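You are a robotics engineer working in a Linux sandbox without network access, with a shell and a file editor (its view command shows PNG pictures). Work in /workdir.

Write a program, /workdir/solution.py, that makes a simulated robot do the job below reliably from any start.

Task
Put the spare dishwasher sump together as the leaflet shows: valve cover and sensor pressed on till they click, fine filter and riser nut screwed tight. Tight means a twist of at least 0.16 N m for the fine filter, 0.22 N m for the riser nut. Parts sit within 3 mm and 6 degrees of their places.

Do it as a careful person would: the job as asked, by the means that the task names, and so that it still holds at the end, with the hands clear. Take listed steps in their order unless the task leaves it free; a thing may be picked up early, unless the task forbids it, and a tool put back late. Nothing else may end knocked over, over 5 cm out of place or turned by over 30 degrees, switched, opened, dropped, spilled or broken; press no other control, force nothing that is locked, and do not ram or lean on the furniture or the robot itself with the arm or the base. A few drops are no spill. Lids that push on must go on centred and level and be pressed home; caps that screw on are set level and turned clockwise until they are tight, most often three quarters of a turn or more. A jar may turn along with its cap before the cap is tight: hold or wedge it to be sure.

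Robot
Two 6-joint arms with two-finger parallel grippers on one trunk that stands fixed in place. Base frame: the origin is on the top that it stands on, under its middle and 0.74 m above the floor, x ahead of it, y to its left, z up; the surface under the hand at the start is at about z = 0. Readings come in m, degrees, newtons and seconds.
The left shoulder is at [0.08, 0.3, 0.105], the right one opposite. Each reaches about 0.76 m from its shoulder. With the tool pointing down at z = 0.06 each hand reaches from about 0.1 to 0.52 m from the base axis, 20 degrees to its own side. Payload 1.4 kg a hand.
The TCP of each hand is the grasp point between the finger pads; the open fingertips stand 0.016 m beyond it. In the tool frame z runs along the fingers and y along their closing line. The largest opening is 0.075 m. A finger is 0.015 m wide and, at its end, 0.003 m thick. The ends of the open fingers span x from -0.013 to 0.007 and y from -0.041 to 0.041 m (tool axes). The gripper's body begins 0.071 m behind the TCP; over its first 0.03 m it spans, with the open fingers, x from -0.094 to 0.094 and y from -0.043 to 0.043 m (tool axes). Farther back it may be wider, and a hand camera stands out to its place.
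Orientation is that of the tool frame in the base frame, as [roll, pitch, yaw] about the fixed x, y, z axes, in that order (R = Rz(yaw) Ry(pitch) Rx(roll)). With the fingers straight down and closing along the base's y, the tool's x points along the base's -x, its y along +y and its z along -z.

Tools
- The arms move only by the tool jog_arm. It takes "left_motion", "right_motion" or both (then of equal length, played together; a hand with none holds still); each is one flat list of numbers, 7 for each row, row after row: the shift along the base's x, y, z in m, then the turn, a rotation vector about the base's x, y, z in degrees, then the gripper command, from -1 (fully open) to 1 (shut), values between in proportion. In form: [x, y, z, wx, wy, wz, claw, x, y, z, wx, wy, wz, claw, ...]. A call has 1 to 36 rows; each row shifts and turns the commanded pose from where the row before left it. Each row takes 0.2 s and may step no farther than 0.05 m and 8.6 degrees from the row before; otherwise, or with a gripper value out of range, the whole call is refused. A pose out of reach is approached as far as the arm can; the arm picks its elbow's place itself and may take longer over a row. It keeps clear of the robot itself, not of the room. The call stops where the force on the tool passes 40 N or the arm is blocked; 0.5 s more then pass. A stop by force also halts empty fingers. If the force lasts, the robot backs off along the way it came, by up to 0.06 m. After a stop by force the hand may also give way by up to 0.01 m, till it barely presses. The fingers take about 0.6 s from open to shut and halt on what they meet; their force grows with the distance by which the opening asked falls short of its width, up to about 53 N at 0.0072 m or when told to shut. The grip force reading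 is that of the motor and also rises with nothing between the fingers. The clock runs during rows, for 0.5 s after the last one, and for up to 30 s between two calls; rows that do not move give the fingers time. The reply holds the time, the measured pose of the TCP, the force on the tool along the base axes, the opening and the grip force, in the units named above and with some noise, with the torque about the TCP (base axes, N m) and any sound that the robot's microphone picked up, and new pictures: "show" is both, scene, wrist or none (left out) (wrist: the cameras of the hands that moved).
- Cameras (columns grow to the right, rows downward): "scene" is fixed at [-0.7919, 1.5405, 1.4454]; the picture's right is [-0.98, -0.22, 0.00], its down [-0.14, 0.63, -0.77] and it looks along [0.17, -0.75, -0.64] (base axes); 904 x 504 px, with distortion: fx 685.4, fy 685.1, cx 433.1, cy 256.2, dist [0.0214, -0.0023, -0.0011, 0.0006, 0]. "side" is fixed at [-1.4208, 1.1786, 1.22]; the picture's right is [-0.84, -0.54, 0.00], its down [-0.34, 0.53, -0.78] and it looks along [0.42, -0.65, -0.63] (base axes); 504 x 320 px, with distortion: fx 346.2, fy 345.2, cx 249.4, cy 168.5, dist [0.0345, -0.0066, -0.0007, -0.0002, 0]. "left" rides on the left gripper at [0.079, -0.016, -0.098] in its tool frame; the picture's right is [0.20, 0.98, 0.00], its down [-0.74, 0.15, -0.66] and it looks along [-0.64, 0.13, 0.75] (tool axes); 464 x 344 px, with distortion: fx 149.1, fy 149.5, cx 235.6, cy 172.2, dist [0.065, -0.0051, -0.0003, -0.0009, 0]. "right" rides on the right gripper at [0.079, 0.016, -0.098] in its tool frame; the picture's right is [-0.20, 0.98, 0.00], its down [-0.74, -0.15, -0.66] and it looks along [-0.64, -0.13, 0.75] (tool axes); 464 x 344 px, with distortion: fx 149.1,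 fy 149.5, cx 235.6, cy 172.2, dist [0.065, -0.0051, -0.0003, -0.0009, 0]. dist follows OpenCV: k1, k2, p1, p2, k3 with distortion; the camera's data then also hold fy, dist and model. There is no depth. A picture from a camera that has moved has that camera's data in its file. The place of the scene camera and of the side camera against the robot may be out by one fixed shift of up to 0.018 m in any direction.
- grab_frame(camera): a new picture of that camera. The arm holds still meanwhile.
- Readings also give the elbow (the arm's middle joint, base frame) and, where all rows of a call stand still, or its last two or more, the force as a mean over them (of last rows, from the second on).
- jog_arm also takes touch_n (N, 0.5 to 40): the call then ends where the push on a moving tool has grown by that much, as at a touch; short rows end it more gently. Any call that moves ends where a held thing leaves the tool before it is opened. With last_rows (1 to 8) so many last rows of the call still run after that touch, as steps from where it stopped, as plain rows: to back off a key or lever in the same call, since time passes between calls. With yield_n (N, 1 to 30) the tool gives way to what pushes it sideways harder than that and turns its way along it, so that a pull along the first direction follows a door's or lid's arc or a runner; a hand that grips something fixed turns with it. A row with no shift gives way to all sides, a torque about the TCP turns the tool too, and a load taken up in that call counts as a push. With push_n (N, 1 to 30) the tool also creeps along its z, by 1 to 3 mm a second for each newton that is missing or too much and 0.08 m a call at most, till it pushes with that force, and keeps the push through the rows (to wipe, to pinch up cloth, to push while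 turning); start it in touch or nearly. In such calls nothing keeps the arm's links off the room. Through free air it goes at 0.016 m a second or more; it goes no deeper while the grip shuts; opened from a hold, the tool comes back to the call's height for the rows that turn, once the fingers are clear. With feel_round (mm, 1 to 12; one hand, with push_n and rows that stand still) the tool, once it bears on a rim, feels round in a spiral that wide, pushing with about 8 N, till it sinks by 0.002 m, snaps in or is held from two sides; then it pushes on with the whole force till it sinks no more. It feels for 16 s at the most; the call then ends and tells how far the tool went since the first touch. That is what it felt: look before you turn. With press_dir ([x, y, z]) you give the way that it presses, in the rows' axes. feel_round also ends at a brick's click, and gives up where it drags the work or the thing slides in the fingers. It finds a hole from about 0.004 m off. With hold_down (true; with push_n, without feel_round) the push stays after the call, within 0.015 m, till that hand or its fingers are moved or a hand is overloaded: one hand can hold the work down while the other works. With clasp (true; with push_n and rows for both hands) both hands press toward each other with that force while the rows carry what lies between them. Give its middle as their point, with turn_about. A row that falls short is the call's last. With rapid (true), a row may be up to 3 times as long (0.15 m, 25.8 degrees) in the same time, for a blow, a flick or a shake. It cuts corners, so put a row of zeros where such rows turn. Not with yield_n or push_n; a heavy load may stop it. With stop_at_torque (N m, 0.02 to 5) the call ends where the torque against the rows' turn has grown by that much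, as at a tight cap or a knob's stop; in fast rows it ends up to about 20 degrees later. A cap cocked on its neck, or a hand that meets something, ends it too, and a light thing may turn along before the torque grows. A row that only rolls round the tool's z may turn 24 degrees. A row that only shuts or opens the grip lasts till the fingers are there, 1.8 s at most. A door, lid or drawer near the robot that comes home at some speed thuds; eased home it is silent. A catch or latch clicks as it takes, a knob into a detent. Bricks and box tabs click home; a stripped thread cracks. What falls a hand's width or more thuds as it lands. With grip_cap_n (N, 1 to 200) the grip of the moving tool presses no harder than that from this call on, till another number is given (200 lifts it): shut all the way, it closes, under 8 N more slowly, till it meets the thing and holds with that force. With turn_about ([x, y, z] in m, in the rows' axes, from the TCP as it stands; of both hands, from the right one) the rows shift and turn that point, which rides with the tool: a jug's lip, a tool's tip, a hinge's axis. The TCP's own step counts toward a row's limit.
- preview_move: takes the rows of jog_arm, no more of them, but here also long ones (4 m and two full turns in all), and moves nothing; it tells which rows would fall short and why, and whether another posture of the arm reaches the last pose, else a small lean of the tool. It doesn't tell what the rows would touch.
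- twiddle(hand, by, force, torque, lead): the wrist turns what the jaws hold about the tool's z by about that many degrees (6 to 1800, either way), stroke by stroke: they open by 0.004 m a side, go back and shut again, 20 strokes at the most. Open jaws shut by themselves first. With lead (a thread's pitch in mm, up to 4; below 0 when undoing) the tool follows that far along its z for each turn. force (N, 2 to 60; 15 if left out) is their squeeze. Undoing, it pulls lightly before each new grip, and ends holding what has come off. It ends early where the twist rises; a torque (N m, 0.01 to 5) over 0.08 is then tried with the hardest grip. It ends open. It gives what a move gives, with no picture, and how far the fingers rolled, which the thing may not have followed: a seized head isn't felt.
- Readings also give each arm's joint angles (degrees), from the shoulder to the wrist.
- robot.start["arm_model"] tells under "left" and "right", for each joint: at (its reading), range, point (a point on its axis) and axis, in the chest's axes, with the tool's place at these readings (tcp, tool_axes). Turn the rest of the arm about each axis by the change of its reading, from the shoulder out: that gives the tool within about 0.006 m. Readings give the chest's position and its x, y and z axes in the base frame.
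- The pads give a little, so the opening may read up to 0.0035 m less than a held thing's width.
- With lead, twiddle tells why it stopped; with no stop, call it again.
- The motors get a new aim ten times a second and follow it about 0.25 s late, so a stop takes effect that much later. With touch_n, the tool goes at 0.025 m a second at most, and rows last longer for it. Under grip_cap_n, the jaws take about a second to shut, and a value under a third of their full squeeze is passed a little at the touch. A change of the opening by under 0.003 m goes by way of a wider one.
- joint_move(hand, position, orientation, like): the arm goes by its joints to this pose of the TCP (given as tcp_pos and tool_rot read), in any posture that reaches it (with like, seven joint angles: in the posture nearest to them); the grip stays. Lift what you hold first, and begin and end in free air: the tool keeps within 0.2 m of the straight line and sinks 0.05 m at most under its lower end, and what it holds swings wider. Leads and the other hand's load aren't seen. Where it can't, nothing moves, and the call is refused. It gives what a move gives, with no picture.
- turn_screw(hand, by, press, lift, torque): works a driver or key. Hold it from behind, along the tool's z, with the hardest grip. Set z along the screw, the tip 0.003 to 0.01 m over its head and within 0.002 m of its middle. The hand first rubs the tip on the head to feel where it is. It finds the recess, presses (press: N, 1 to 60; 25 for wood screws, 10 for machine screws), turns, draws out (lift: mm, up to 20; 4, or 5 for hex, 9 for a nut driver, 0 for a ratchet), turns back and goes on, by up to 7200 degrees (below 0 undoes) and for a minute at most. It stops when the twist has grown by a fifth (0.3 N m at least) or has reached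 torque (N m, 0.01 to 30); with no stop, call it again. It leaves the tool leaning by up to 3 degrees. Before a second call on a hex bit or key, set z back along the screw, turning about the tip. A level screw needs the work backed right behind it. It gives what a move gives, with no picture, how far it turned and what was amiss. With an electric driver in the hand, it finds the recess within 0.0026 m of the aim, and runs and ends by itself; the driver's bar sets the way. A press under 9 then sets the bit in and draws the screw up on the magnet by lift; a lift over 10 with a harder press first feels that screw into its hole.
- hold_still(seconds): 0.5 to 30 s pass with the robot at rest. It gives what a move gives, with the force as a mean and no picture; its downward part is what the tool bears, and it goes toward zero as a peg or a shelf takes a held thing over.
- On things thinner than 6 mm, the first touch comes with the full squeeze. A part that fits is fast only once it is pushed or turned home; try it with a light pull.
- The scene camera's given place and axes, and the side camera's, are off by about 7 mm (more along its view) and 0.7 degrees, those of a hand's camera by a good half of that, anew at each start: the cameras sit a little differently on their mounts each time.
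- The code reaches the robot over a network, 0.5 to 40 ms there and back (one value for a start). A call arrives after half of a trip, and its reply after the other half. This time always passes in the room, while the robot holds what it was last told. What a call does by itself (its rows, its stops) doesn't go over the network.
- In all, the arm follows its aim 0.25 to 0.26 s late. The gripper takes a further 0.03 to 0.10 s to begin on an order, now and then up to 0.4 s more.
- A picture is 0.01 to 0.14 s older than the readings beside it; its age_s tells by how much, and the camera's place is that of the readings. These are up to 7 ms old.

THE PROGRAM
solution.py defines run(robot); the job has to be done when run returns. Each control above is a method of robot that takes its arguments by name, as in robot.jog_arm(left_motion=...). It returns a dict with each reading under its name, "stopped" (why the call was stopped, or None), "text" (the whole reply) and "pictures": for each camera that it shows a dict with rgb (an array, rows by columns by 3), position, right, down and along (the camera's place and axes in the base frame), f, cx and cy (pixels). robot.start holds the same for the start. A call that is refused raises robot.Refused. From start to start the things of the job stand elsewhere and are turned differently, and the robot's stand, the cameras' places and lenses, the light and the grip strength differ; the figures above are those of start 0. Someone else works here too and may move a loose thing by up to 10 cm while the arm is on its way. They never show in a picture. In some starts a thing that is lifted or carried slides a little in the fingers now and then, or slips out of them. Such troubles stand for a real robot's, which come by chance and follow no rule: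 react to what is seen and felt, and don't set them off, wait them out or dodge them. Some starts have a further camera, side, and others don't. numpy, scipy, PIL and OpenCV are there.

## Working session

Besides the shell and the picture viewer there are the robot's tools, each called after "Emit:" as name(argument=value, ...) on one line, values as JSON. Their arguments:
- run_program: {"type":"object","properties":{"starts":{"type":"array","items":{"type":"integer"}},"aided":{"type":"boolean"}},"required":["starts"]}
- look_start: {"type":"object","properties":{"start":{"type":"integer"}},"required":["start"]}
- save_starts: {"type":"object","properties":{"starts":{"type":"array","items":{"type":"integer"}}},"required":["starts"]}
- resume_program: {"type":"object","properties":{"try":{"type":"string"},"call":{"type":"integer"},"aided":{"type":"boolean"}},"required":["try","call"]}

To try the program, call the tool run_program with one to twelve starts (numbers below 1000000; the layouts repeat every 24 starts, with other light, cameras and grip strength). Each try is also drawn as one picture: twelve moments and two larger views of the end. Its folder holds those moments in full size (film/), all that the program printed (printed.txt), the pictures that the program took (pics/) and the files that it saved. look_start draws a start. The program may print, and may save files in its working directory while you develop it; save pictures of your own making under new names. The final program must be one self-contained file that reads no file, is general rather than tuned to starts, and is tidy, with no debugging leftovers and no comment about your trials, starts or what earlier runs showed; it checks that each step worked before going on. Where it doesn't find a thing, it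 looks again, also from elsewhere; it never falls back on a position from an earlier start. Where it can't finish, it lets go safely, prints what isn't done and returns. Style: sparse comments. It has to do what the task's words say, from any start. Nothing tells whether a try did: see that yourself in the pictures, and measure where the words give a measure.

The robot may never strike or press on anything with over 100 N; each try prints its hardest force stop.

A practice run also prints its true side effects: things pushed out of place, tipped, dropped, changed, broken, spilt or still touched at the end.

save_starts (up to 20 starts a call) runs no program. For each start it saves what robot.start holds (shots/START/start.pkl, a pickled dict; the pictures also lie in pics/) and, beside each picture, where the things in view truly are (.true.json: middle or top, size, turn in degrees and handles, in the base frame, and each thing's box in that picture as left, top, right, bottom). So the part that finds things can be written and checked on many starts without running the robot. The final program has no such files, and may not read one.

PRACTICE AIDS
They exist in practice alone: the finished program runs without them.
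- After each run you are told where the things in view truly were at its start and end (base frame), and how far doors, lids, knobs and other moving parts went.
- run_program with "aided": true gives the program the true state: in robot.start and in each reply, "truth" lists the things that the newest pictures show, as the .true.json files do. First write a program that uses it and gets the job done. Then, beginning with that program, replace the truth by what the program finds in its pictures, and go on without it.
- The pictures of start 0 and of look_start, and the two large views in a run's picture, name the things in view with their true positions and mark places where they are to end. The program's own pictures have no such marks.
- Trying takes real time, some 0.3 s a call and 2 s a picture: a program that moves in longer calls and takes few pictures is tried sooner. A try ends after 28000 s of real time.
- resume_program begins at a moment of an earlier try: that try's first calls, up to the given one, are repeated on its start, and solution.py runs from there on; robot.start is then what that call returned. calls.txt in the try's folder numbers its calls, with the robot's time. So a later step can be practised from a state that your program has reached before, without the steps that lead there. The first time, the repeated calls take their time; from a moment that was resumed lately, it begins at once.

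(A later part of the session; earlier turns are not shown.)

```bash
cd /workdir; mv tabulate.py tab0.py; cat > tab.py <<'E'
import json,glob,pickle,sys
import numpy as np, matplotlib
E
python3 -c "import matplotlib; print(matplotlib.__version__)"; python3 -c "import torch" ; python3 -c "import sklearn"; python3 -c "import mujoco"; python3 -c "import numba"; which gcc g++ cc clang; python3 - <<'E'
import json,glob,pickle,sys
import numpy as np
names=['spare sump unit','valve ball','riser seal','sieve plate','coarse strainer','valve cover','water sensor','fine filter','riser nut']
for s in range(30):
    T={}
    for f in glob.glob(f'shots/{s}/pics/*.true.json'):
        for t in json.load(open(f))['things']: T[t['name']]=t
    d=pickle.load(open(f'shots/{s}/start.pkl','rb'))
    o=f'{s:2d} {len(d["pictures"])} '
    for n in names:
        if n in T:
            t=T[n]; o+='%s(%d,%d,%d|%d%s) '%(n.split()[-1][:4],*[round(1000*v) for v in t['centre']],t['yaw'],'/%d'%t['tilt'] if t['tilt'] else '')
        else: o+=n.split()[-1][:4]+'(?) '
    print(o)
E
```

```text
 0 4 unit(319,159,41|-91) ball(105,45,8|-162) seal(207,387,16|-81) plat(227,458,25|161/1) stra(376,-162,29|140) cove(310,-104,12|136) sens(107,-17,10|-61) filt(303,-259,34|-104) nut(281,-165,13|38) 
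 1 4 unit(262,201,41|-87) ball(?) seal(159,431,16|-87) plat(266,436,26|-87) stra(95,103,25|-132) cove(74,-159,8|-21) sens(?) filt(403,-168,34|-110) nut(216,-67,13|-144) 
 2 4 unit(295,152,41|-95) ball(442,-138,8|137) seal(?) plat(320,490,25|-146/5) stra(351,-259,25|-27) cove(151,-32,8|-59) sens(243,-35,14|90) filt(363,-27,38|-90) nut(101,-131,9|-39) 
 3 4 unit(300,156,41|-87) ball(147,78,8|127) seal(223,390,16|-90) plat(389,450,25|-70/4) stra(438,-86,25|-138) cove(256,-154,12|-170) sens(417,-246,10|-166) filt(363,-27,38|-90) nut(78,-121,9|-123) 
 4 4 unit(287,192,41|-87) ball(?) seal(194,434,16|-82) plat(383,496,24|-140/4) stra(397,-183,25|-150) cove(?) sens(?) filt(273,-96,38|-131) nut(404,-45,9|154) 
 5 4 unit(313,155,41|-86) ball(442,-60,8|-93) seal(204,382,16|-86) plat(311,390,26|-86) stra(101,38,25|145) cove(413,-229,8|-144) sens(40,-132,10|134) filt(244,-111,38|-56) nut(89,-79,9|117) 
 6 4 unit(295,-202,41|-87) ball(96,-554,8|93) seal(223,37,16|-90) plat(169,111,21|63/7) stra(313,-582,25|27) cove(389,-615,8|-107) sens(?) filt(363,-381,38|-90) nut(142,-429,9|138) 
 7 4 unit(321,152,41|-87) ball(214,-132,12|-53) seal(223,390,16|-90) plat(301,476,25|-139/5) stra(394,-257,25|163) cove(429,-180,8|110) sens(171,50,10|62) filt(296,-98,38|-27) nut(293,-239,9|-28) 
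 8 4 unit(315,158,41|-88) ball(185,41,8|-67) seal(215,390,16|-88) plat(323,393,26|-88) stra(435,-115,25|-113) cove(142,66,8|24) sens(339,-224,10|-151) filt(327,-125,38|133) nut(150,-127,9|-64) 
 9 4 unit(352,191,41|-90) ball(?) seal(259,426,16|-90) plat(305,500,26|-40/1) stra(344,-97,29|139) cove(382,-24,12|175) sens(182,-42,10|100/180) filt(338,-228,34|-94) nut(165,-126,9|30) 
10 4 unit(307,10,41|-91) ball(132,-126,8|75) seal(220,247,16|-91) plat(328,244,26|-91) stra(348,-324,29|-19) cove(323,-396,8|175) sens(145,-66,10|86) filt(374,-198,38|-97) nut(224,-193,13|132) 
11 4 unit(352,191,41|-90) ball(?) seal(259,426,16|-90) plat(327,513,25|-110/5) stra(124,-97,25|142) cove(339,-179,8|-78) sens(381,0,14|-165) filt(130,118,34|-135) nut(463,-198,9|119) 
12 4 unit(352,191,41|-90) ball(?) seal(255,433,16|-90) plat(363,522,25|-53/2) stra(470,-116,25|103) cove(?) sens(173,110,10|-79) filt(409,-45,38|-36) nut(207,-67,9|146) 
13 4 unit(315,167,41|-87) ball(?) seal(210,397,16|-87) plat(318,402,26|-87) stra(344,-231,25|144) cove(67,168,8|-67) sens(255,-60,14|-115) filt(363,-27,38|-90) nut(434,-80,9|-116) 
14 4 unit(323,159,41|-95) ball(421,-111,8|7) seal(200,375,16|-78) plat(363,466,25|-151/4) stra(109,6,25|-92) cove(436,-206,8|169) sens(442,-32,8|88/90) filt(165,-106,34|-57) nut(305,-251,9|-63) 
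15 4 unit(316,156,41|-90) ball(?) seal(215,390,16|-88) plat(391,433,25|-147/4) stra(375,-117,29|-159) cove(440,-203,8|177) sens(?) filt(329,-259,34|119) nut(85,-119,9|174) 
16 4 unit(352,191,41|-90) ball(?) seal(259,426,16|-90) plat(367,426,26|-90) stra(305,-192,25|-73) cove(470,-48,8|141) sens(251,-122,12|-88/90) filt(333,-104,38|34) nut(131,46,9|-41) 
17 4 unit(316,-127,41|-90) ball(312,-500,8|-87) seal(211,99,16|-84) plat(388,148,24|-127/4) stra(363,-537,25|157) cove(276,-343,12|-144) sens(316,-392,14|151) filt(183,-537,34|-21) nut(143,-410,9|-64) 
18 4 unit(310,151,41|-86) ball(278,-156,12|-74) seal(203,390,16|-88) plat(279,486,24|45/2) stra(386,-154,29|-104) cove(209,-146,13|67) sens(102,-49,10|44) filt(363,-27,38|-90) nut(261,-233,9|-48) 
19 4 unit(341,198,41|-91) ball(146,-147,8|-150) seal(254,435,16|-91) plat(362,433,26|-91) stra(392,-176,25|-102) cove(130,-72,8|-118) sens(383,-28,14|1) filt(289,-36,38|85) nut(199,83,9|119) 
20 4 unit(320,166,41|-83) ball(?) seal(198,388,16|-83) plat(305,401,26|-83) stra(437,-197,25|-169) cove(76,62,8|-45) sens(292,-149,12|0/90) filt(371,-78,38|132) nut(131,-61,9|147) 
21 4 unit(329,127,41|-89) ball(?) seal(244,355,16|-89) plat(425,410,24|-19/4) stra(141,-18,25|111) cove(205,-126,8|147) sens(477,-95,10|-6) filt(297,-252,34|5) nut(411,-182,13|32) 
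22 4 unit(330,189,41|-84) ball(?) seal(230,424,16|-88) plat(355,515,25|-37/5) stra(116,50,25|125) cove(333,-45,12|-139) sens(456,-47,10|-26) filt(448,-171,34|149) nut(313,-229,9|99) 
23 4 unit(333,198,41|-91) ball(474,-70,8|32) seal(259,426,16|-90) plat(426,486,25|-101/4) stra(288,-19,29|-60) cove(141,90,8|147) sens(414,-104,14|-157) filt(109,-51,34|-39) nut(206,-177,9|42) 
24 4 unit(319,159,41|-91) ball(?) seal(207,387,16|-81) plat(227,458,25|161/1) stra(376,-162,29|140) cove(310,-104,12|136) sens(107,-17,10|-61) filt(303,-259,34|-104) nut(281,-165,13|38) 
25 4 unit(262,201,41|-87) ball(?) seal(159,431,16|-87) plat(266,436,26|-87) stra(95,103,25|-132) cove(74,-159,8|-21) sens(?) filt(403,-168,34|-110) nut(216,-67,13|-144) 
26 4 unit(295,152,41|-95) ball(442,-138,8|137) seal(195,398,16|-90) plat(320,490,25|-146/5) stra(351,-259,25|-27) cove(151,-32,8|-59) sens(?) filt(363,-27,38|-90) nut(101,-131,9|-39) 
27 4 unit(300,156,41|-87) ball(?) seal(223,390,16|-90) plat(389,450,25|-70/4) stra(438,-86,25|-138) cove(256,-154,12|-170) sens(417,-246,10|-166) filt(363,-27,38|-90) nut(78,-121,9|-123) 
28 4 unit(287,192,41|-87) ball(?) seal(194,434,16|-82) plat(383,496,24|-140/4) stra(397,-183,25|-150) cove(108,0,8|-134) sens(?) filt(273,-96,38|-131) nut(404,-45,9|154) 
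29 4 unit(313,155,41|-86) ball(442,-60,8|-93) seal(204,382,16|-86) plat(311,390,26|-86) stra(101,38,25|145) cove(413,-229,8|-144) sens(40,-132,10|134) filt(244,-111,38|-56) nut(89,-79,9|117) Traceback (most recent call last):
  File "<string>", line 1, in <module>
    import matplotlib; print(matplotlib.__version__)
    ^^^^^^^^^^^^^^^^^
ModuleNotFoundError: No module named 'matplotlib'
Traceback (most recent call last):
  File "<string>", line 1, in <module>
    import torch
ModuleNotFoundError: No module named 'torch'
Traceback (most recent call last):
  File "<string>", line 1, in <module>
    import sklearn
ModuleNotFoundError: No module named 'sklearn'
Traceback (most recent call last):
  File "<string>", line 1, in <module>
    import numba
ModuleNotFoundError: No module named 'numba'
which: no gcc in (/usr/local/sbin:/usr/local/bin:/usr/sbin:/usr/bin:/sbin:/bin)
which: no g++ in (/usr/local/sbin:/usr/local/bin:/usr/sbin:/usr/bin:/sbin:/bin)
which: no cc in (/usr/local/sbin:/usr/local/bin:/usr/sbin:/usr/bin:/sbin:/bin)
which: no clang in (/usr/local/sbin:/usr/local/bin:/usr/sbin:/usr/bin:/sbin:/bin)
```

Emit:
run_program(starts=[0], aided=true)

```text
start 0: the program ran to its end; ended at 28 s after 24 calls; force stops 0; side effects: none; picture: runs/004_start0/film.png
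truly, at the start (base frame, m): spare sump unit middle [0.319, 0.159, 0.041], turned -91.0 degrees; valve ball middle [0.105, 0.045, 0.008], turned -162.0 degrees; riser seal middle [0.207, 0.387, 0.016], turned -81.0 degrees; sieve plate middle [0.227, 0.458, 0.025], turned 161.0 degrees; coarse strainer middle [0.376, -0.162, 0.029], turned 140.0 degrees; valve cover middle [0.31, -0.104, 0.012], turned 136.0 degrees; water sensor middle [0.107, -0.017, 0.01], turned -61.0 degrees; fine filter middle [0.303, -0.259, 0.034], turned -104.0 degrees; riser nut middle [0.281, -0.165, 0.013], turned 38.0 degrees; red tea towel middle [0.35, -0.327, 0.02], its own corners [[0.226, -0.326, 0.001], [0.316, -0.373, 0.001], [0.474, -0.258, 0.001], [0.396, -0.364, 0.02]], 19% lying open; blue parts tray middle [0.284, 0.399, 0.008], turned -81.0 degrees; beige parts tray middle [0.309, -0.091, 0.007], turned -88.0 degrees; sump leaflet middle [0.61, 0.17, 0.133], turned -91.0 degrees; green glass cloth middle [0.303, 0.647, 0.022], its own corners [[0.358, 0.699, 0.007], [0.318, 0.6, 0.001], [0.367, 0.617, 0.032], [0.238, 0.773, 0.001]], 25% lying open; beige narrow tray middle [0.311, -0.184, -0.305], turned -90.0 degrees
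truly, at the end (base frame, m): spare sump unit middle [0.319, 0.159, 0.041], turned -91.0 degrees; valve ball middle [0.105, 0.045, 0.008], turned -162.0 degrees; riser seal middle [0.207, 0.387, 0.016], turned -81.0 degrees; sieve plate middle [0.227, 0.458, 0.025], turned 161.0 degrees; coarse strainer middle [0.376, -0.162, 0.029], turned 140.0 degrees; valve cover middle [0.31, -0.104, 0.012], turned 136.0 degrees; water sensor middle [0.107, -0.017, 0.01], turned -61.0 degrees; fine filter middle [0.303, -0.259, 0.034], turned -104.0 degrees; riser nut middle [0.281, -0.165, 0.013], turned 38.0 degrees; blue parts tray middle [0.284, 0.399, 0.008], turned -81.0 degrees; beige parts tray middle [0.309, -0.091, 0.007], turned -88.0 degrees; green glass cloth middle [0.303, 0.647, 0.022], its own corners [[0.358, 0.699, 0.007], [0.318, 0.6, 0.001], [0.367, 0.617, 0.032], [0.238, 0.773, 0.001]], 25% lying open; red tea towel middle [0.35, -0.327, 0.02], its own corners [[0.226, -0.326, 0.001], [0.316, -0.373, 0.001], [0.474, -0.258, 0.001], [0.396, -0.364, 0.02]], 19% lying open; spare spray arm middle [0.181, 0.156, -0.286], turned -90.0 degrees; grey narrow tray middle [0.311, 0.496, -0.305], turned -90.0 degrees; beige narrow tray middle [0.311, -0.184, -0.305], turned -90.0 degrees
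, -0.184, -0.305], 'size': [0.16, 0.3, 0.015], 'yaw': -90.0, 'tilt': 0, 'foot_top_z': [-0.313, -0.298]}]
go left [0.511 0.33  0.2  ] -> [0.5072, 0.3293, 0.2027] [179.9, 25.1, -179.9] [-4.8, -1.4, -3.0] None 2.5
go left [0.49 0.33 0.13] -> [0.4914, 0.331, 0.1272] [179.8, 25.0, -179.8] [3.2, 0.0, 1.6] None 3.7
go left [0.511 0.24  0.2  ] -> [0.5107, 0.2386, 0.2026] [-179.3, 25.3, 179.8] [-3.6, 0.6, -2.2] None 5.0
go left [0.49 0.24 0.13] -> [0.4914, 0.2417, 0.1264] [179.8, 24.5, 180.0] [0.3, 0.6, -0.8] None 6.2
go left [0.511 0.15  0.2  ] -> [0.5081, 0.1494, 0.2022] [-179.9, 25.5, 180.0] [-1.7, 1.3, -0.8] None 7.5
go left [0.49 0.15 0.13] -> [0.4931, 0.1514, 0.1296] [-179.9, 25.4, -180.0] [3.5, -1.8, 1.8] None 8.7
go left [0.511 0.06  0.2  ] -> [0.5044, 0.0906, 0.1802] [-179.5, 25.9, -179.9] [-0.1, 0.7, 0.5] None 10.1
go left [0.49 0.06 0.13] -> [0.4879, 0.0606, 0.1203] [179.1, 23.4, 179.9] [-3.2, 3.1, -1.7] None 11.0
go left [0.4  0.16 0.25] -> [0.4591, 0.0928, 0.1639] [179.6, 16.4, -179.9] [1.2, -0.5, -0.3] None 12.2
go left [0.33 0.16 0.2 ] -> [0.4544, 0.0956, 0.165] [179.6, 15.4, -179.9] [-0.5, 0.2, -0.6] None 12.9
go left [0.31 0.16 0.14] -> [0.4385, 0.1036, 0.16] [-179.8, 11.9, -179.8] [2.9, -3.0, 1.5] None 13.7
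go left [0.38 0.16 0.12] -> [0.3791, 0.159, 0.1227] [179.6, 0.0, -179.8] [3.5, -0.2, 1.4] None 14.8
go left [0.33 0.16 0.12] -> [0.3307, 0.1615, 0.1194] [-179.9, 0.0, 180.0] [3.3, -1.7, 0.5] None 15.8
go left [0.28 0.16 0.12] -> [0.279, 0.1592, 0.121] [-179.7, 0.0, 179.8] [1.7, -0.2, 1.2] None 16.8
go left [0.28 0.3  0.15] -> [0.2787, 0.2985, 0.1505] [179.7, 0.0, 179.7] [0.9, -0.7, 0.0] None 18.3
go left [0.25 0.42 0.1 ] -> [0.2494, 0.4218, 0.1001] [179.4, 0.1, -179.9] [0.8, -0.9, 1.3] None 19.7
go left [0.22 0.42 0.12] -> [0.2238, 0.4189, 0.1167] [-179.2, -22.1, -179.8] [-0.1, -0.5, 0.1] None 21.0
go right [ 0.37 -0.16  0.12] -> [0.3714, -0.159, 0.1176] [-179.9, -0.1, -179.9] [-0.4, -0.4, 0.7] None 22.0
go right [ 0.31  -0.104  0.07 ] -> [0.3099, -0.1035, 0.0709] [179.8, -0.1, 180.0] [3.5, 1.5, 0.9] None 23.2
go right [ 0.28  -0.165  0.08 ] -> [0.2786, -0.1654, 0.0795] [-179.8, 0.2, -180.0] [1.0, -0.2, -1.4] None 24.1
go right [ 0.3   -0.259  0.12 ] -> [0.3003, -0.2609, 0.1181] [-179.8, 0.0, 179.6] [-1.0, 0.3, 0.1] None 25.3
go right [ 0.2  -0.1   0.12] -> [0.2001, -0.0994, 0.1243] [179.5, -0.2, -179.7] [-1.3, -1.1, -1.6] None 27.0
go right [ 0.12  -0.017  0.06 ] -> [0.1183, -0.0183, 0.0598] [-179.7, -0.2, -179.8] [-0.6, -2.6, -1.4] None 28.4
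```

```bash
cd /workdir; ls runs/004_start0 runs/004_start0/*/ | head -120; head -c 2500 runs/004_start0/printed.txt; echo; cat runs/004_start0/calls.txt | head -5 | cut -c1-300
```

```text
runs/004_start0:
calls.txt
film
film.png
log.pkl
pics
printed.txt
solution.py

runs/004_start0/film/:
00_0s.png
01_5s.png
02_5s.png
03_10s.png
04_10s.png
05_16s.png
06_16s.png
07_21s.png
08_21s.png
09_27s.png
10_27s.png
11_28s.png

runs/004_start0/pics/:
000_left.json
000_left.png
000_right.json
000_right.png
000_scene.json
000_scene.png
000_side.json
000_side.png
001_left.json
001_left.png
002_left.json
002_left.png
003_left.json
003_left.png
004_left.json
004_left.png
006_left.json
006_left.png
007_left.json
007_left.png
008_left.json
008_left.png
009_left.json
009_left.png
011_left.json
011_left.png
012_left.json
012_left.png
013_left.json
013_left.png
014_left.json
014_left.png
015_left.json
015_left.png
016_left.json
016_left.png
018_left.json
018_left.png
019_left.json
019_left.png
020_left.json
020_left.png
021_left.json
021_left.png
023_right.json
023_right.png
024_right.json
024_right.png
025_right.json
025_right.png
026_right.json
026_right.png
027_right.json
027_right.png
029_right.json
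029_right.png
go left [0.36  0.297 0.2  ] -> [0.3768, 0.2964, 0.159] [-179.9, -0.6, 179.8] [0.1, -0.2, -0.2] None 1.0
t: 1.0
left_tcp_pos: [0.3768, 0.2964, 0.159]
left_tool_rot: [-179.9, -0.6, 179.8]
left_contact_force: [0.1, -0.2, -0.2]
left_wrist_torque: [-0.01, 0.03, -0.02]
left_grip_width: 0.075
left_grip_force: 0.0
left_joint angles: [0.6, 21.2, 0.0, 71.6, 87.7, 89.9, 0.3]
left_elbow: [0.176, 0.299, 0.3508]
left hand out of reach, approached as far as the arm can: row 2 (row 2: joint 4 at its end (1 is at the shoulder); short by 0.012 m and 0.0 degrees)
right_tcp_pos: [0.3877, -0.221, 0.1214]
right_tool_rot: [-179.8, -1.8, -180.0]
right_contact_force: [0.0, -0.5, 0.2]
right_wrist_torque: [-0.02, -0.02, -0.01]
right_grip_width: 0.075
right_grip_force: 0.2
right_joint angles: [11.9, 26.0, 0.0, 73.7, 82.1, 89.9, 11.9]
right_elbow: [0.1929, -0.2721, 0.3419]
left joints allow a turn about the tool's z of: [120.0, -120.0]
chest position: [-0.0001, 0.0002, 0.1051]
chest axes: [[1.0, 0.0, 0.0], [0.0, 1.0, 0.0], [0.0, 0.0, 1.0]]
dict_keys(['stopped', 'text', 't', 'left_tcp_pos', 'left_tool_rot', 'left_contact_force', 'left_wrist_torque', 'left_grip_width', 'left_grip_force', 'left_joint angles', 'left_elbow', 'left hand out of reach, approached as far as the arm can', 'right_tcp_pos', 'right_tool_rot', 'right_contact_force', 'right_wrist_torque', 'right_grip_width', 'right_grip_force', 'right_joint angles', 'right_elbow', "left joints allow a turn about the tool's z of", 'chest position', 'chest axes', 'truth', 'pictures'])
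[{'name': 'spare sump unit', 'centre': [0.319, 0.159, 0.041], 'size': [0.19, 0.204, 0.081], 'yaw': -91.0, 'tilt': 0, 'foot_top_z': [0.0, 0.081]}, {'name': 'valve ball', 'centre': [0.105, 0.045, 0.008], 'size': [0.016, 0.016, 0.016], 'yaw': -162.0, 'tilt': 0, 'foot_top_z': [0.0, 0.016]}, {'name': 'riser seal', 'centre': [0.207, 0.387, 0.016], 'size': [0.034, 0.034, 0.009], 'yaw': -81.0, 'tilt': 0, 'foot_top_z': [0.012, 0.021]}, {'name': 'sieve plate', 'centre': [0.227, 0.458, 0.025], 'size': [0.174, 0.114, 0.02], 'yaw': 161.0, 'tilt': 1, 'foot_top_z': [0.013, 0.038]}, {'name': 'coarse strainer', 'centre': [0.376, -0.162, 0.029], 'size': [0.05, 0.05, 0.05], 'yaw': 140.0, 'tilt': 0, 'foot_top_z': [0.004, 0.054]}, {'name': 'valve cover', 'centre': [0.31, -0.104, 0.012], 'size': [0.03, 0.03, 0.016], 'yaw': 136.0, 'tilt': 0, 'foot_top_z': [0.004, 0.021]}, {'name': 'water sensor', 'centre': [0.107, -0.017, 0.01], 'size': [0.016, 0.016, 0.019], 'yaw': -61.0, 'ti
1 1.0 s jog_arm
2 2.5 s jog_arm
3 3.7 s jog_arm
4 5.0 s jog_arm
5 6.2 s jog_arm
```

View /workdir/runs/004_start0/film.png

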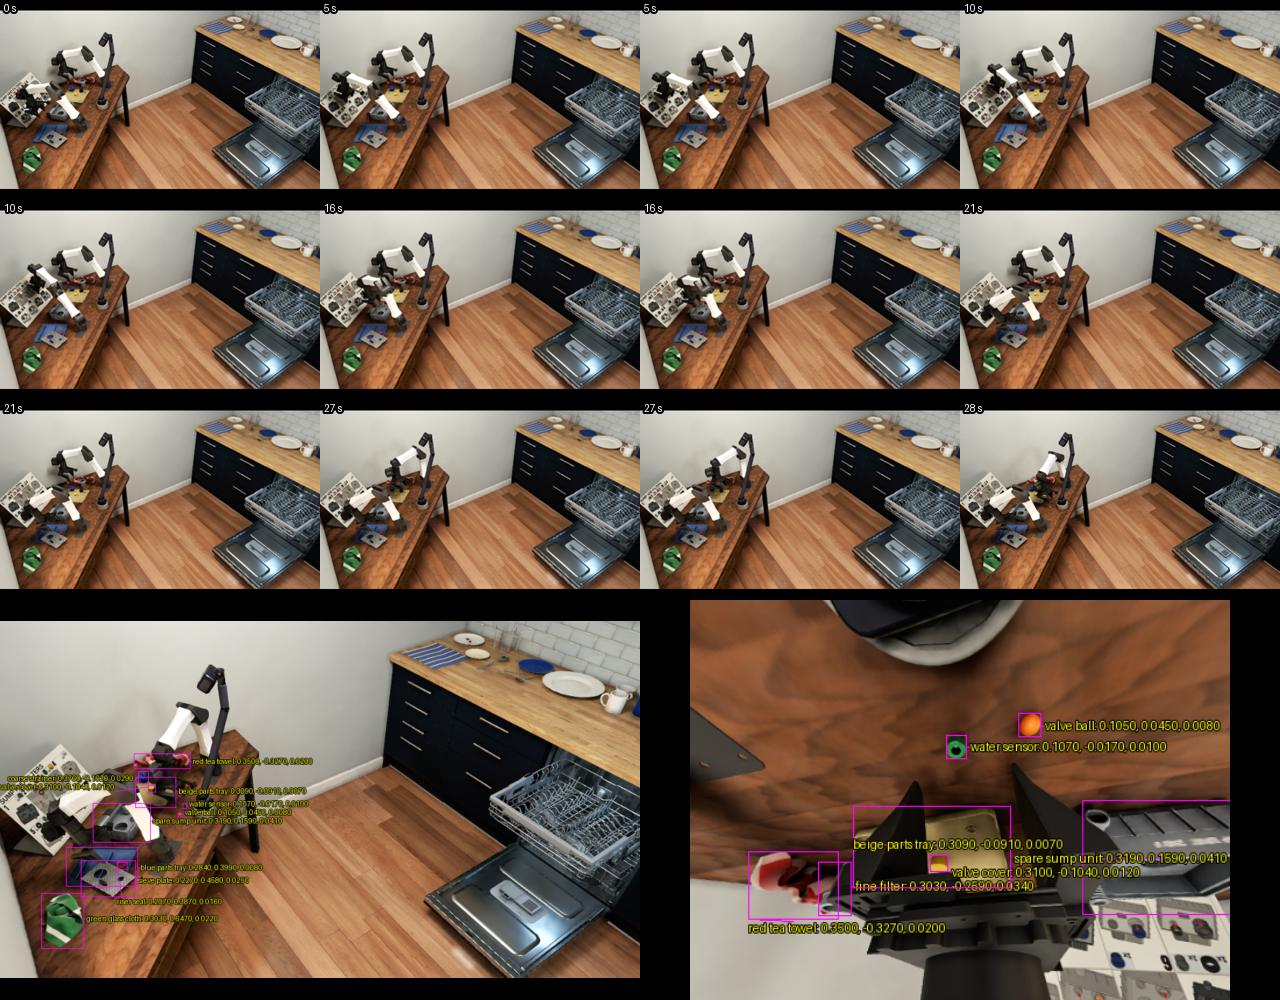

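```bash
cd /workdir; mkdir -p v; cat > mont.py <<'E'
import sys, cv2, numpy as np
def mont(files, out, cols=2, scale=2.0, rot=True, crop=None, label=True):
    ims=[]
    for f in files:
        im=cv2.imread(f) if isinstance(f,str) else f
        if crop: im=im[crop[1]:crop[3],crop[0]:crop[2]]
        if rot: im=im[::-1,::-1]
        im=cv2.resize(np.ascontiguousarray(im),None,fx=scale,fy=scale,interpolation=cv2.INTER_CUBIC)
        if label and isinstance(f,str): cv2.putText(im,f.split('/')[-1][:-4],(3,14),cv2.FONT_HERSHEY_SIMPLEX,0.5,(0,255,255),1)
        ims.append(im)
    while len(ims)%cols: ims.append(np.zeros_like(ims[0]))
    cv2.imwrite(out,np.vstack([np.hstack(ims[i:i+cols]) for i in range(0,len(ims),cols)]))
if __name__=='__main__':
    out=sys.argv[1]; cols=int(sys.argv[2]); sc=float(sys.argv[3]); rot=int(sys.argv[4])
    mont(sys.argv[5:],out,cols,sc,rot)
E
P=runs/004_start0/pics; python3 mont.py v/a.png 2 2 1 $P/002_left.png $P/004_left.png $P/007_left.png $P/009_left.png;  python3 mont.py v/b.png 2 2 1 $P/003_left.png $P/006_left.png $P/008_left.png $P/011_left.png
```

```text
(no output)
```

View /workdir/v/a.png

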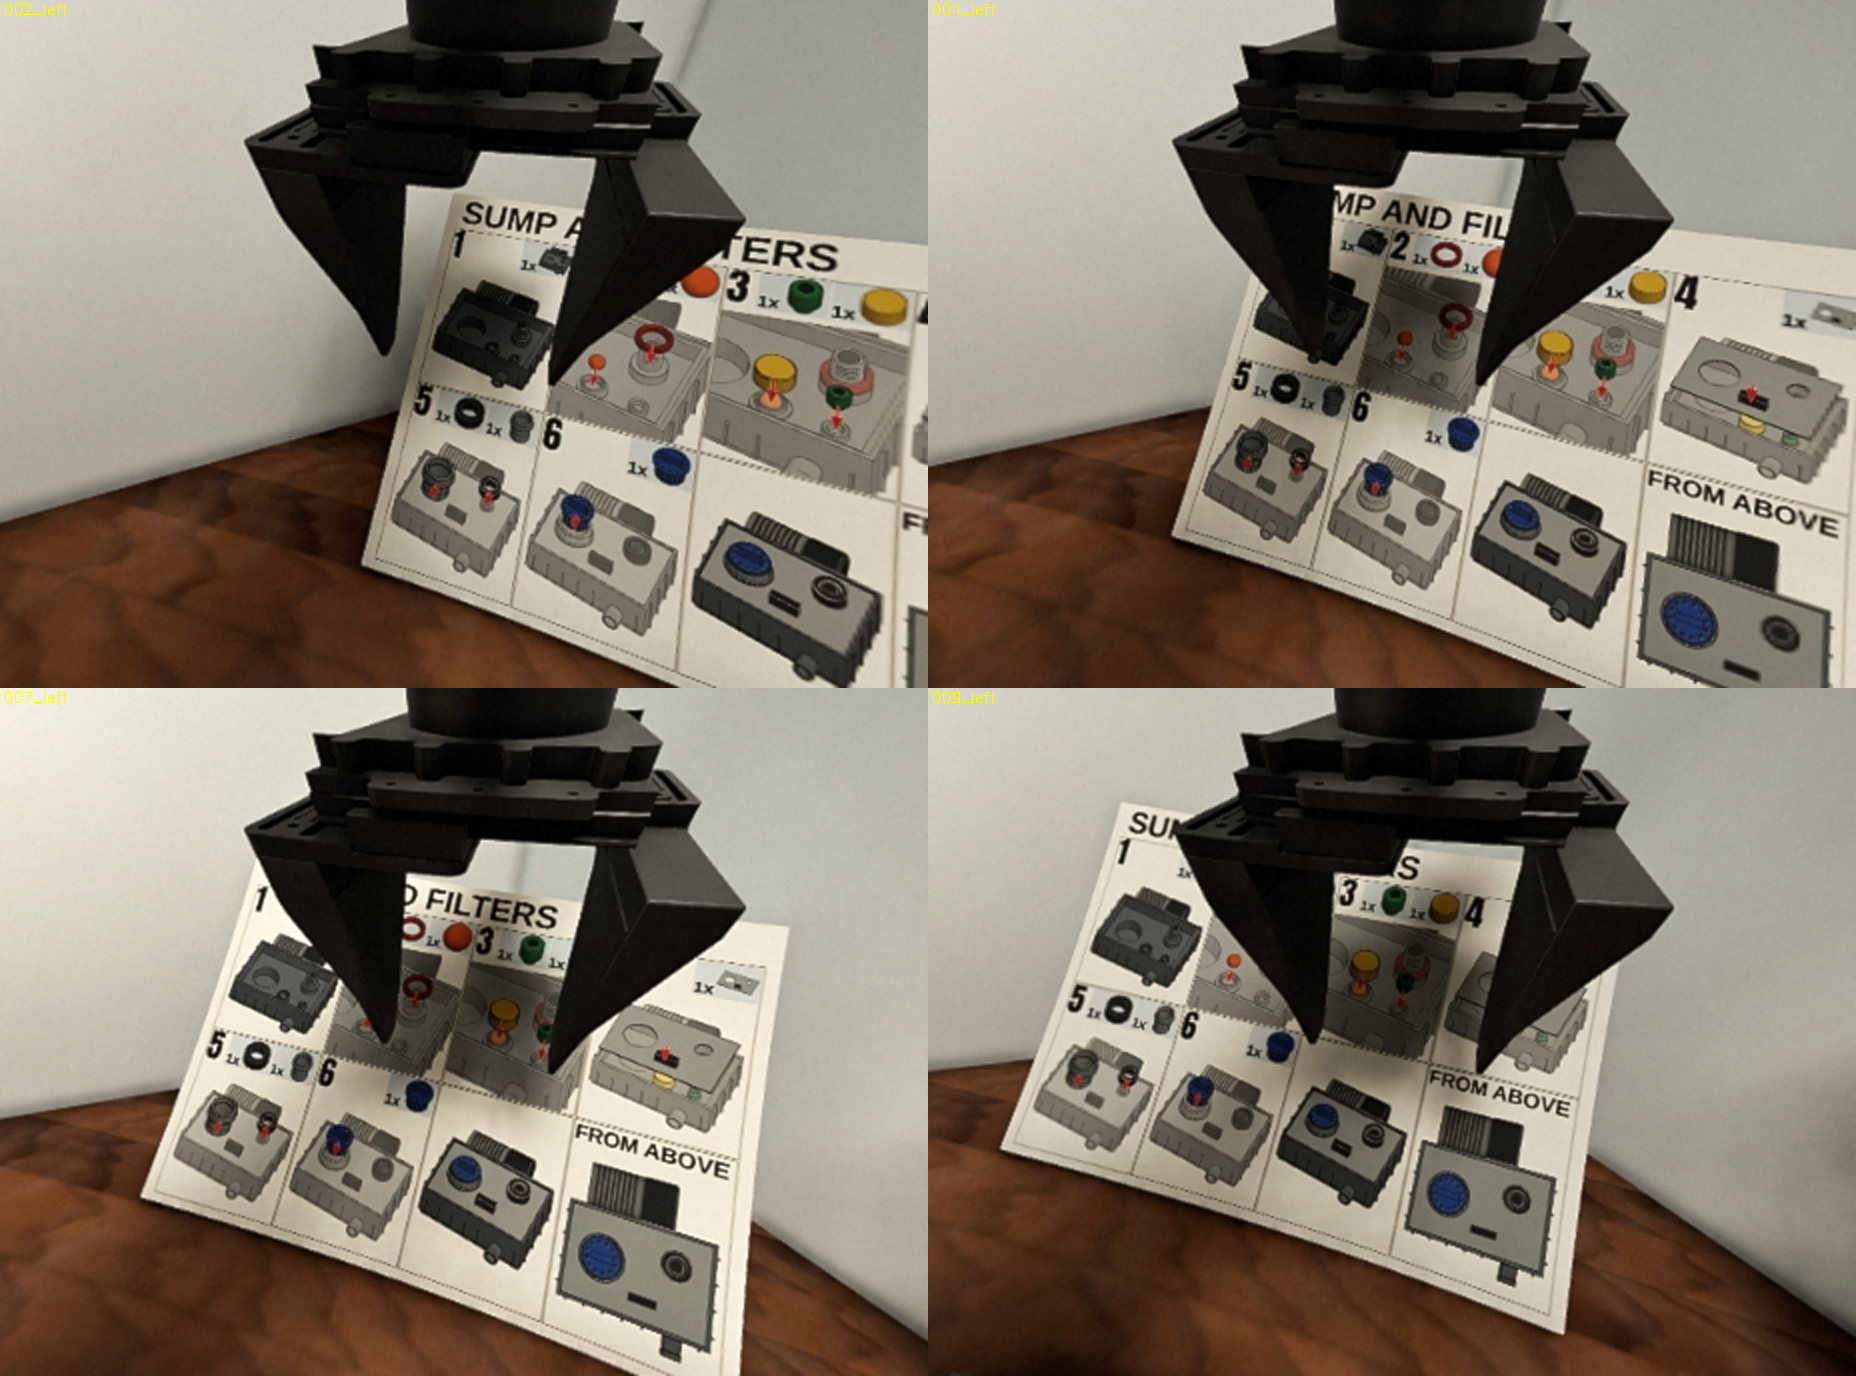

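```bash
cd /workdir; P=runs/004_start0/pics; python3 mont.py v/a.png 2 2 1 $P/015_left.png $P/016_left.png $P/018_left.png $P/021_left.png;  python3 mont.py v/b.png 2 2 1 $P/023_right.png $P/024_right.png $P/025_right.png $P/026_right.png
```

```text
(no output)
```

View /workdir/v/a.png

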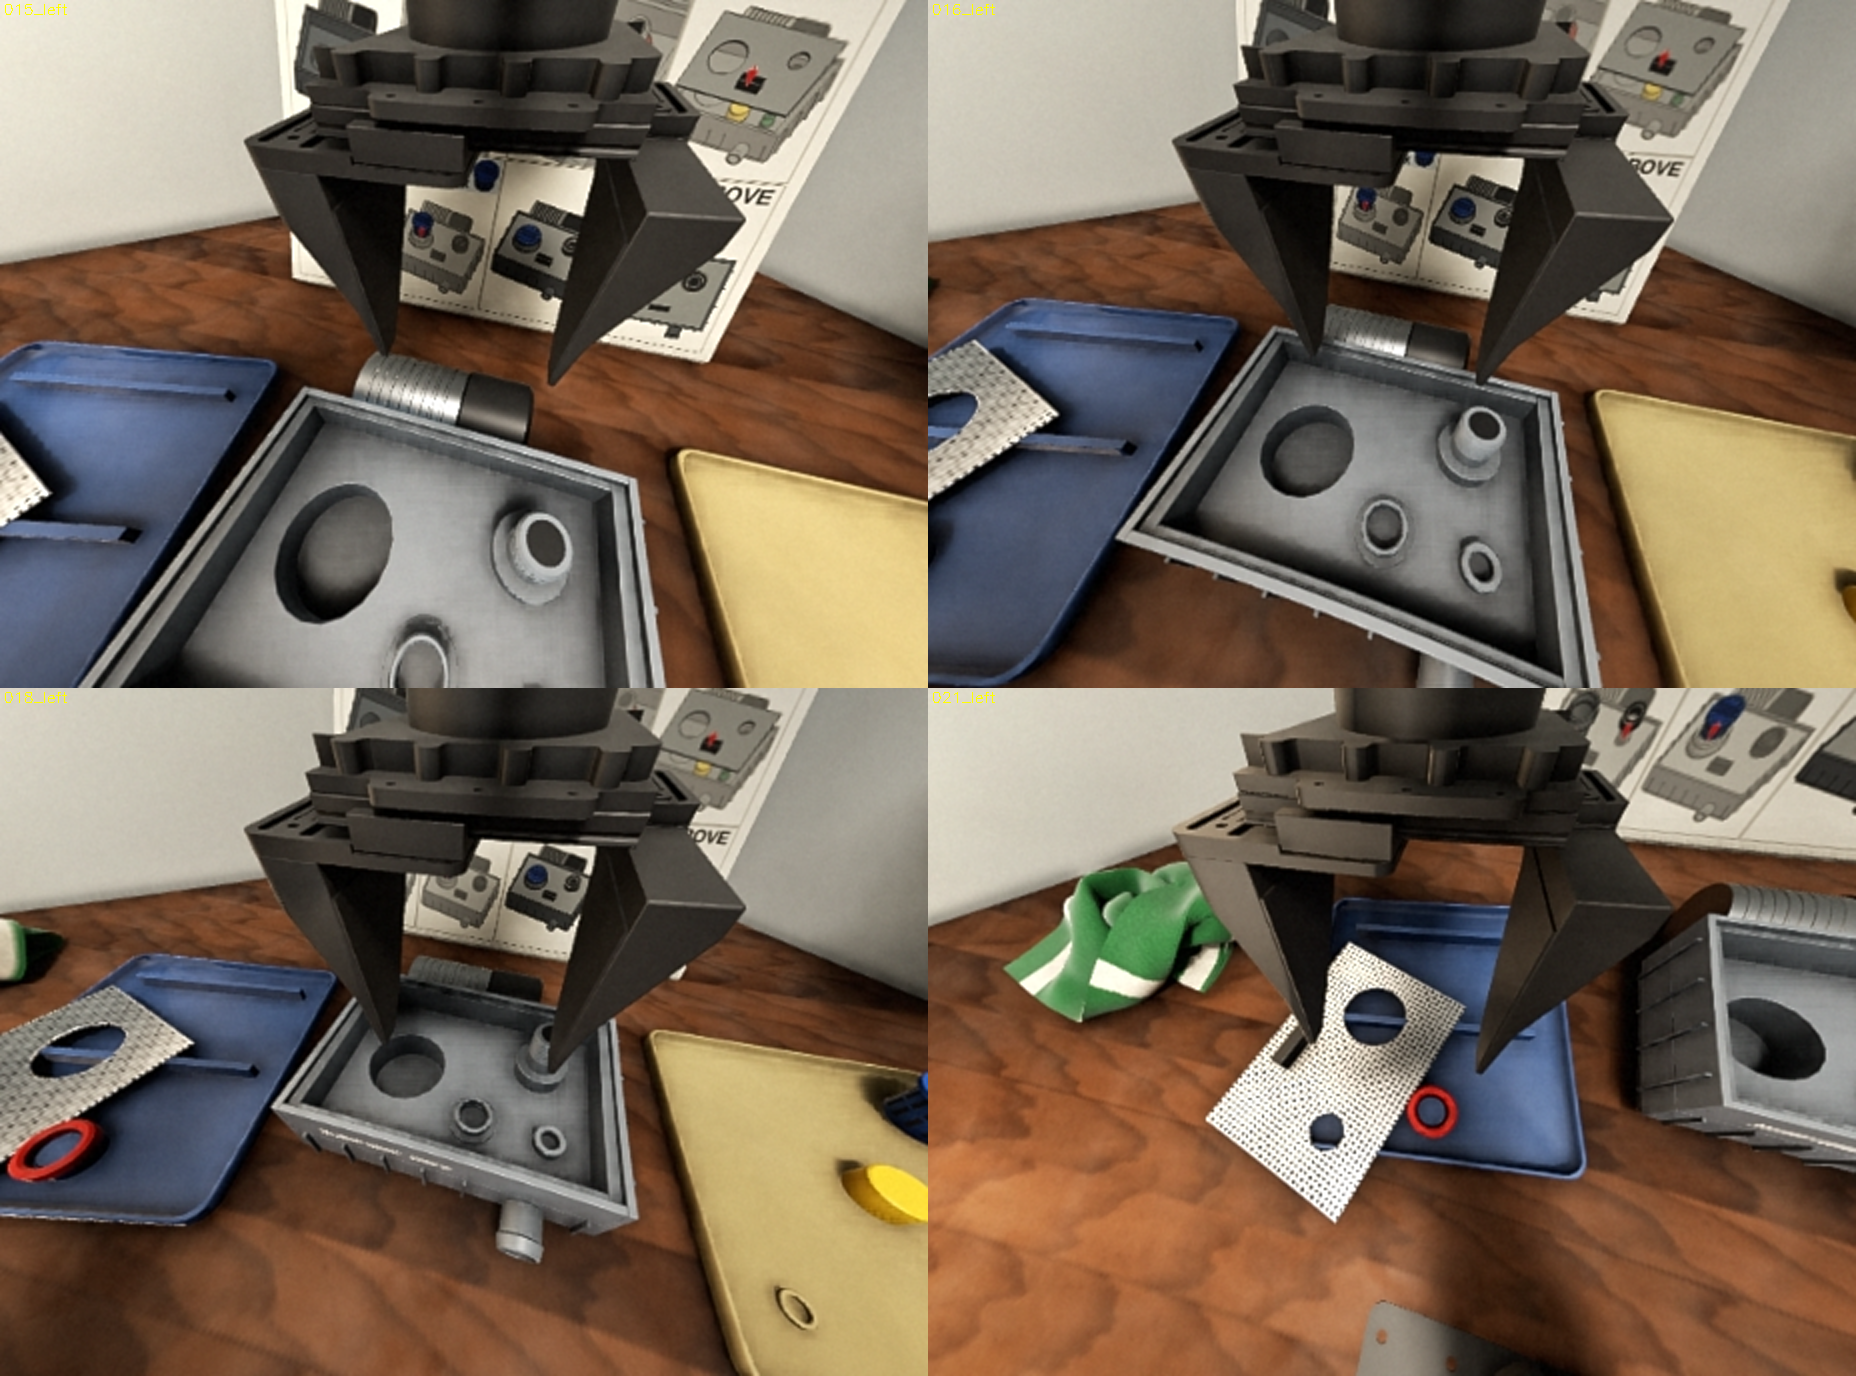

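View /workdir/v/b.png

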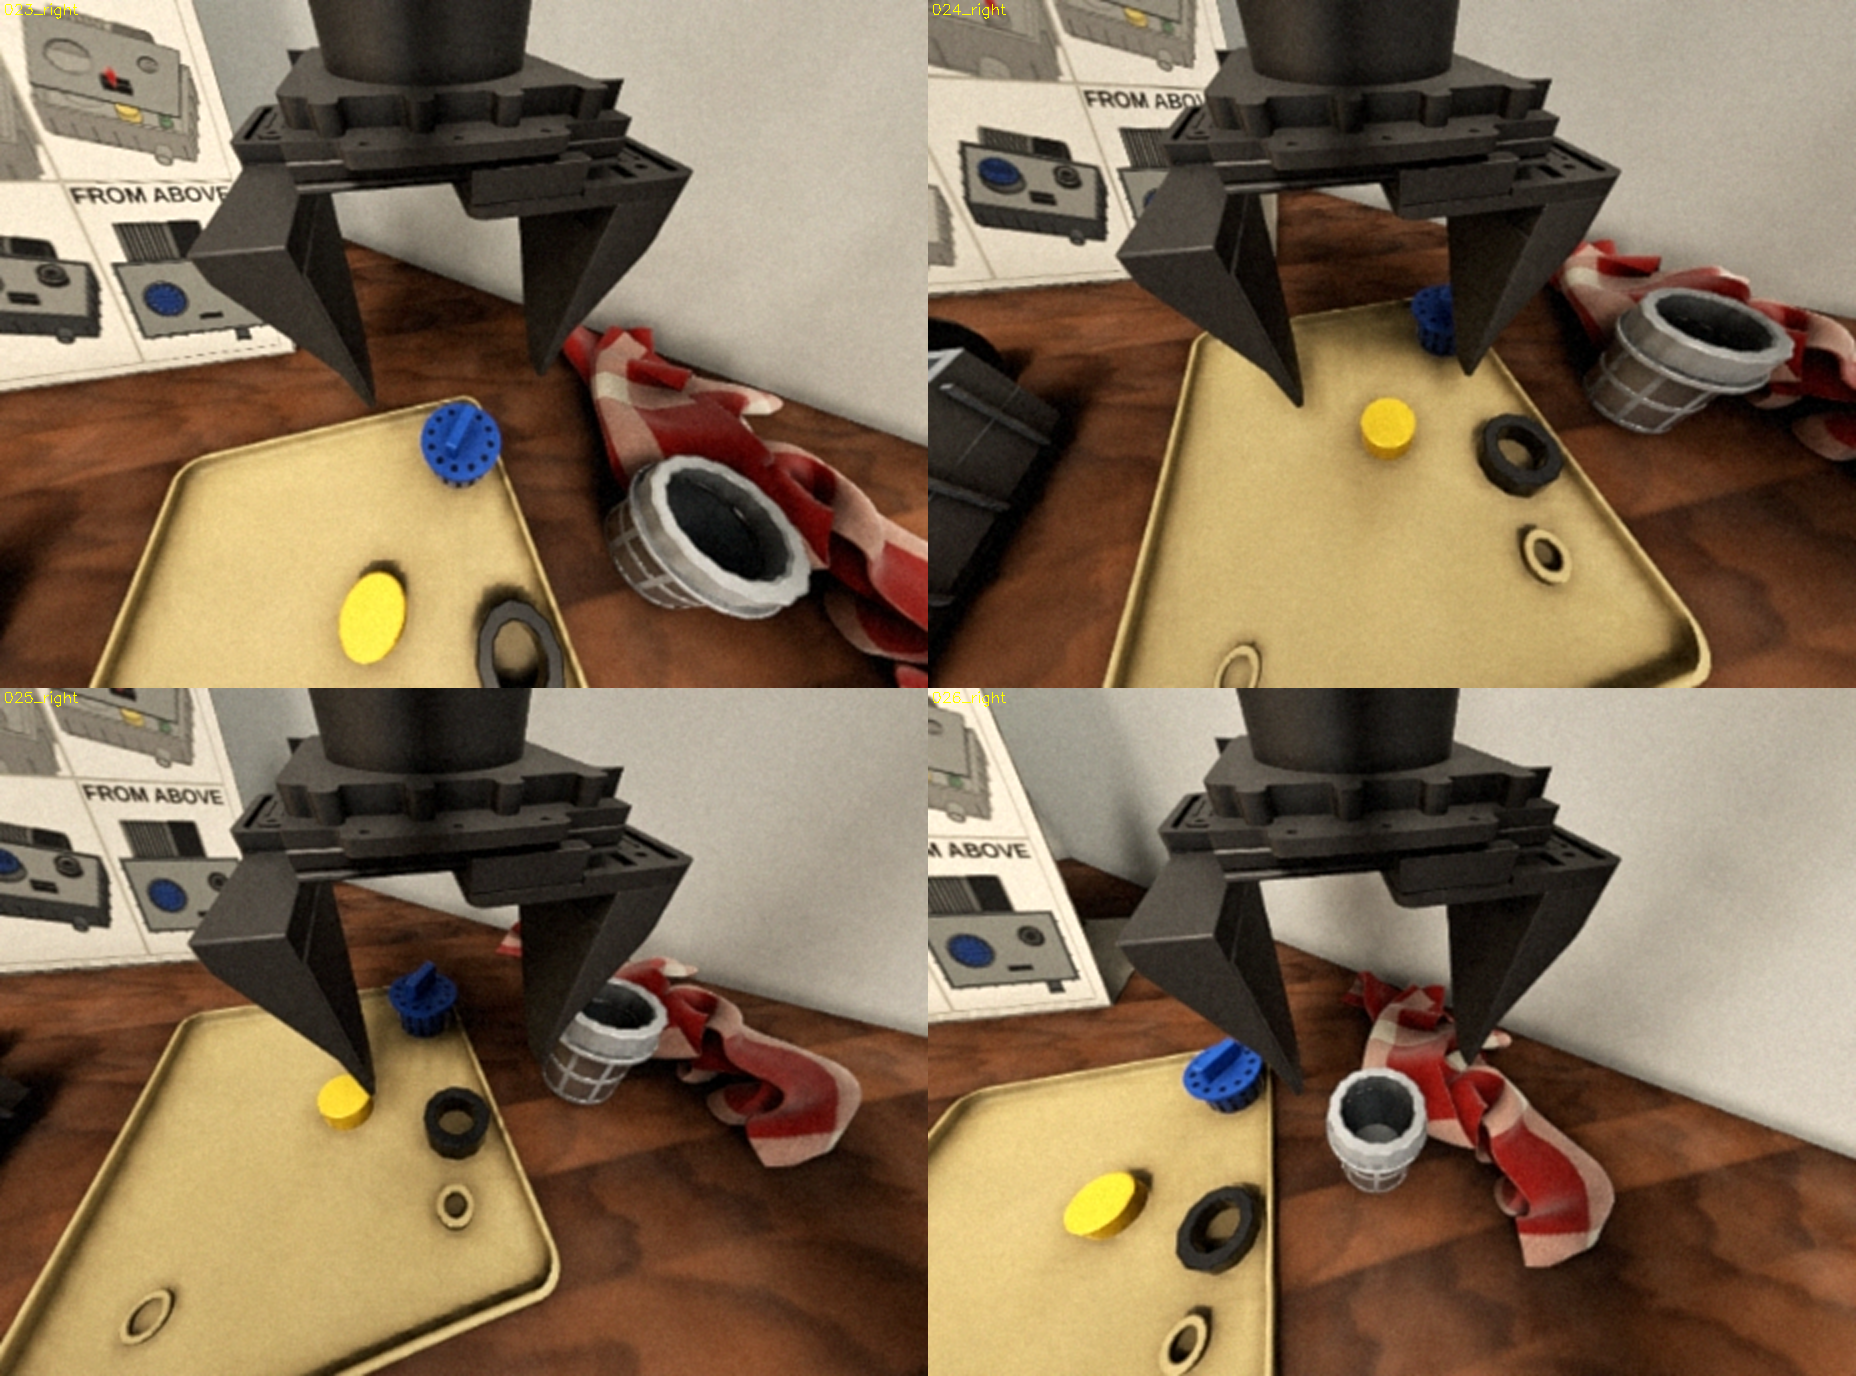

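```bash
cd /workdir; python3 - <<'E'
from mont import mont
import cv2
fs=[]
for s in range(1,13): fs+= [f'shots/{s}/pics/000_left.png', f'shots/{s}/pics/000_right.png']
mont(fs,'v/a.png',6,0.66,1,label=False)
fs=[f'shots/{s}/pics/000_scene.png' for s in range(2,14)]
mont(fs,'v/b.png',3,0.66,0,label=False)
E
```

```text
(no output)
```

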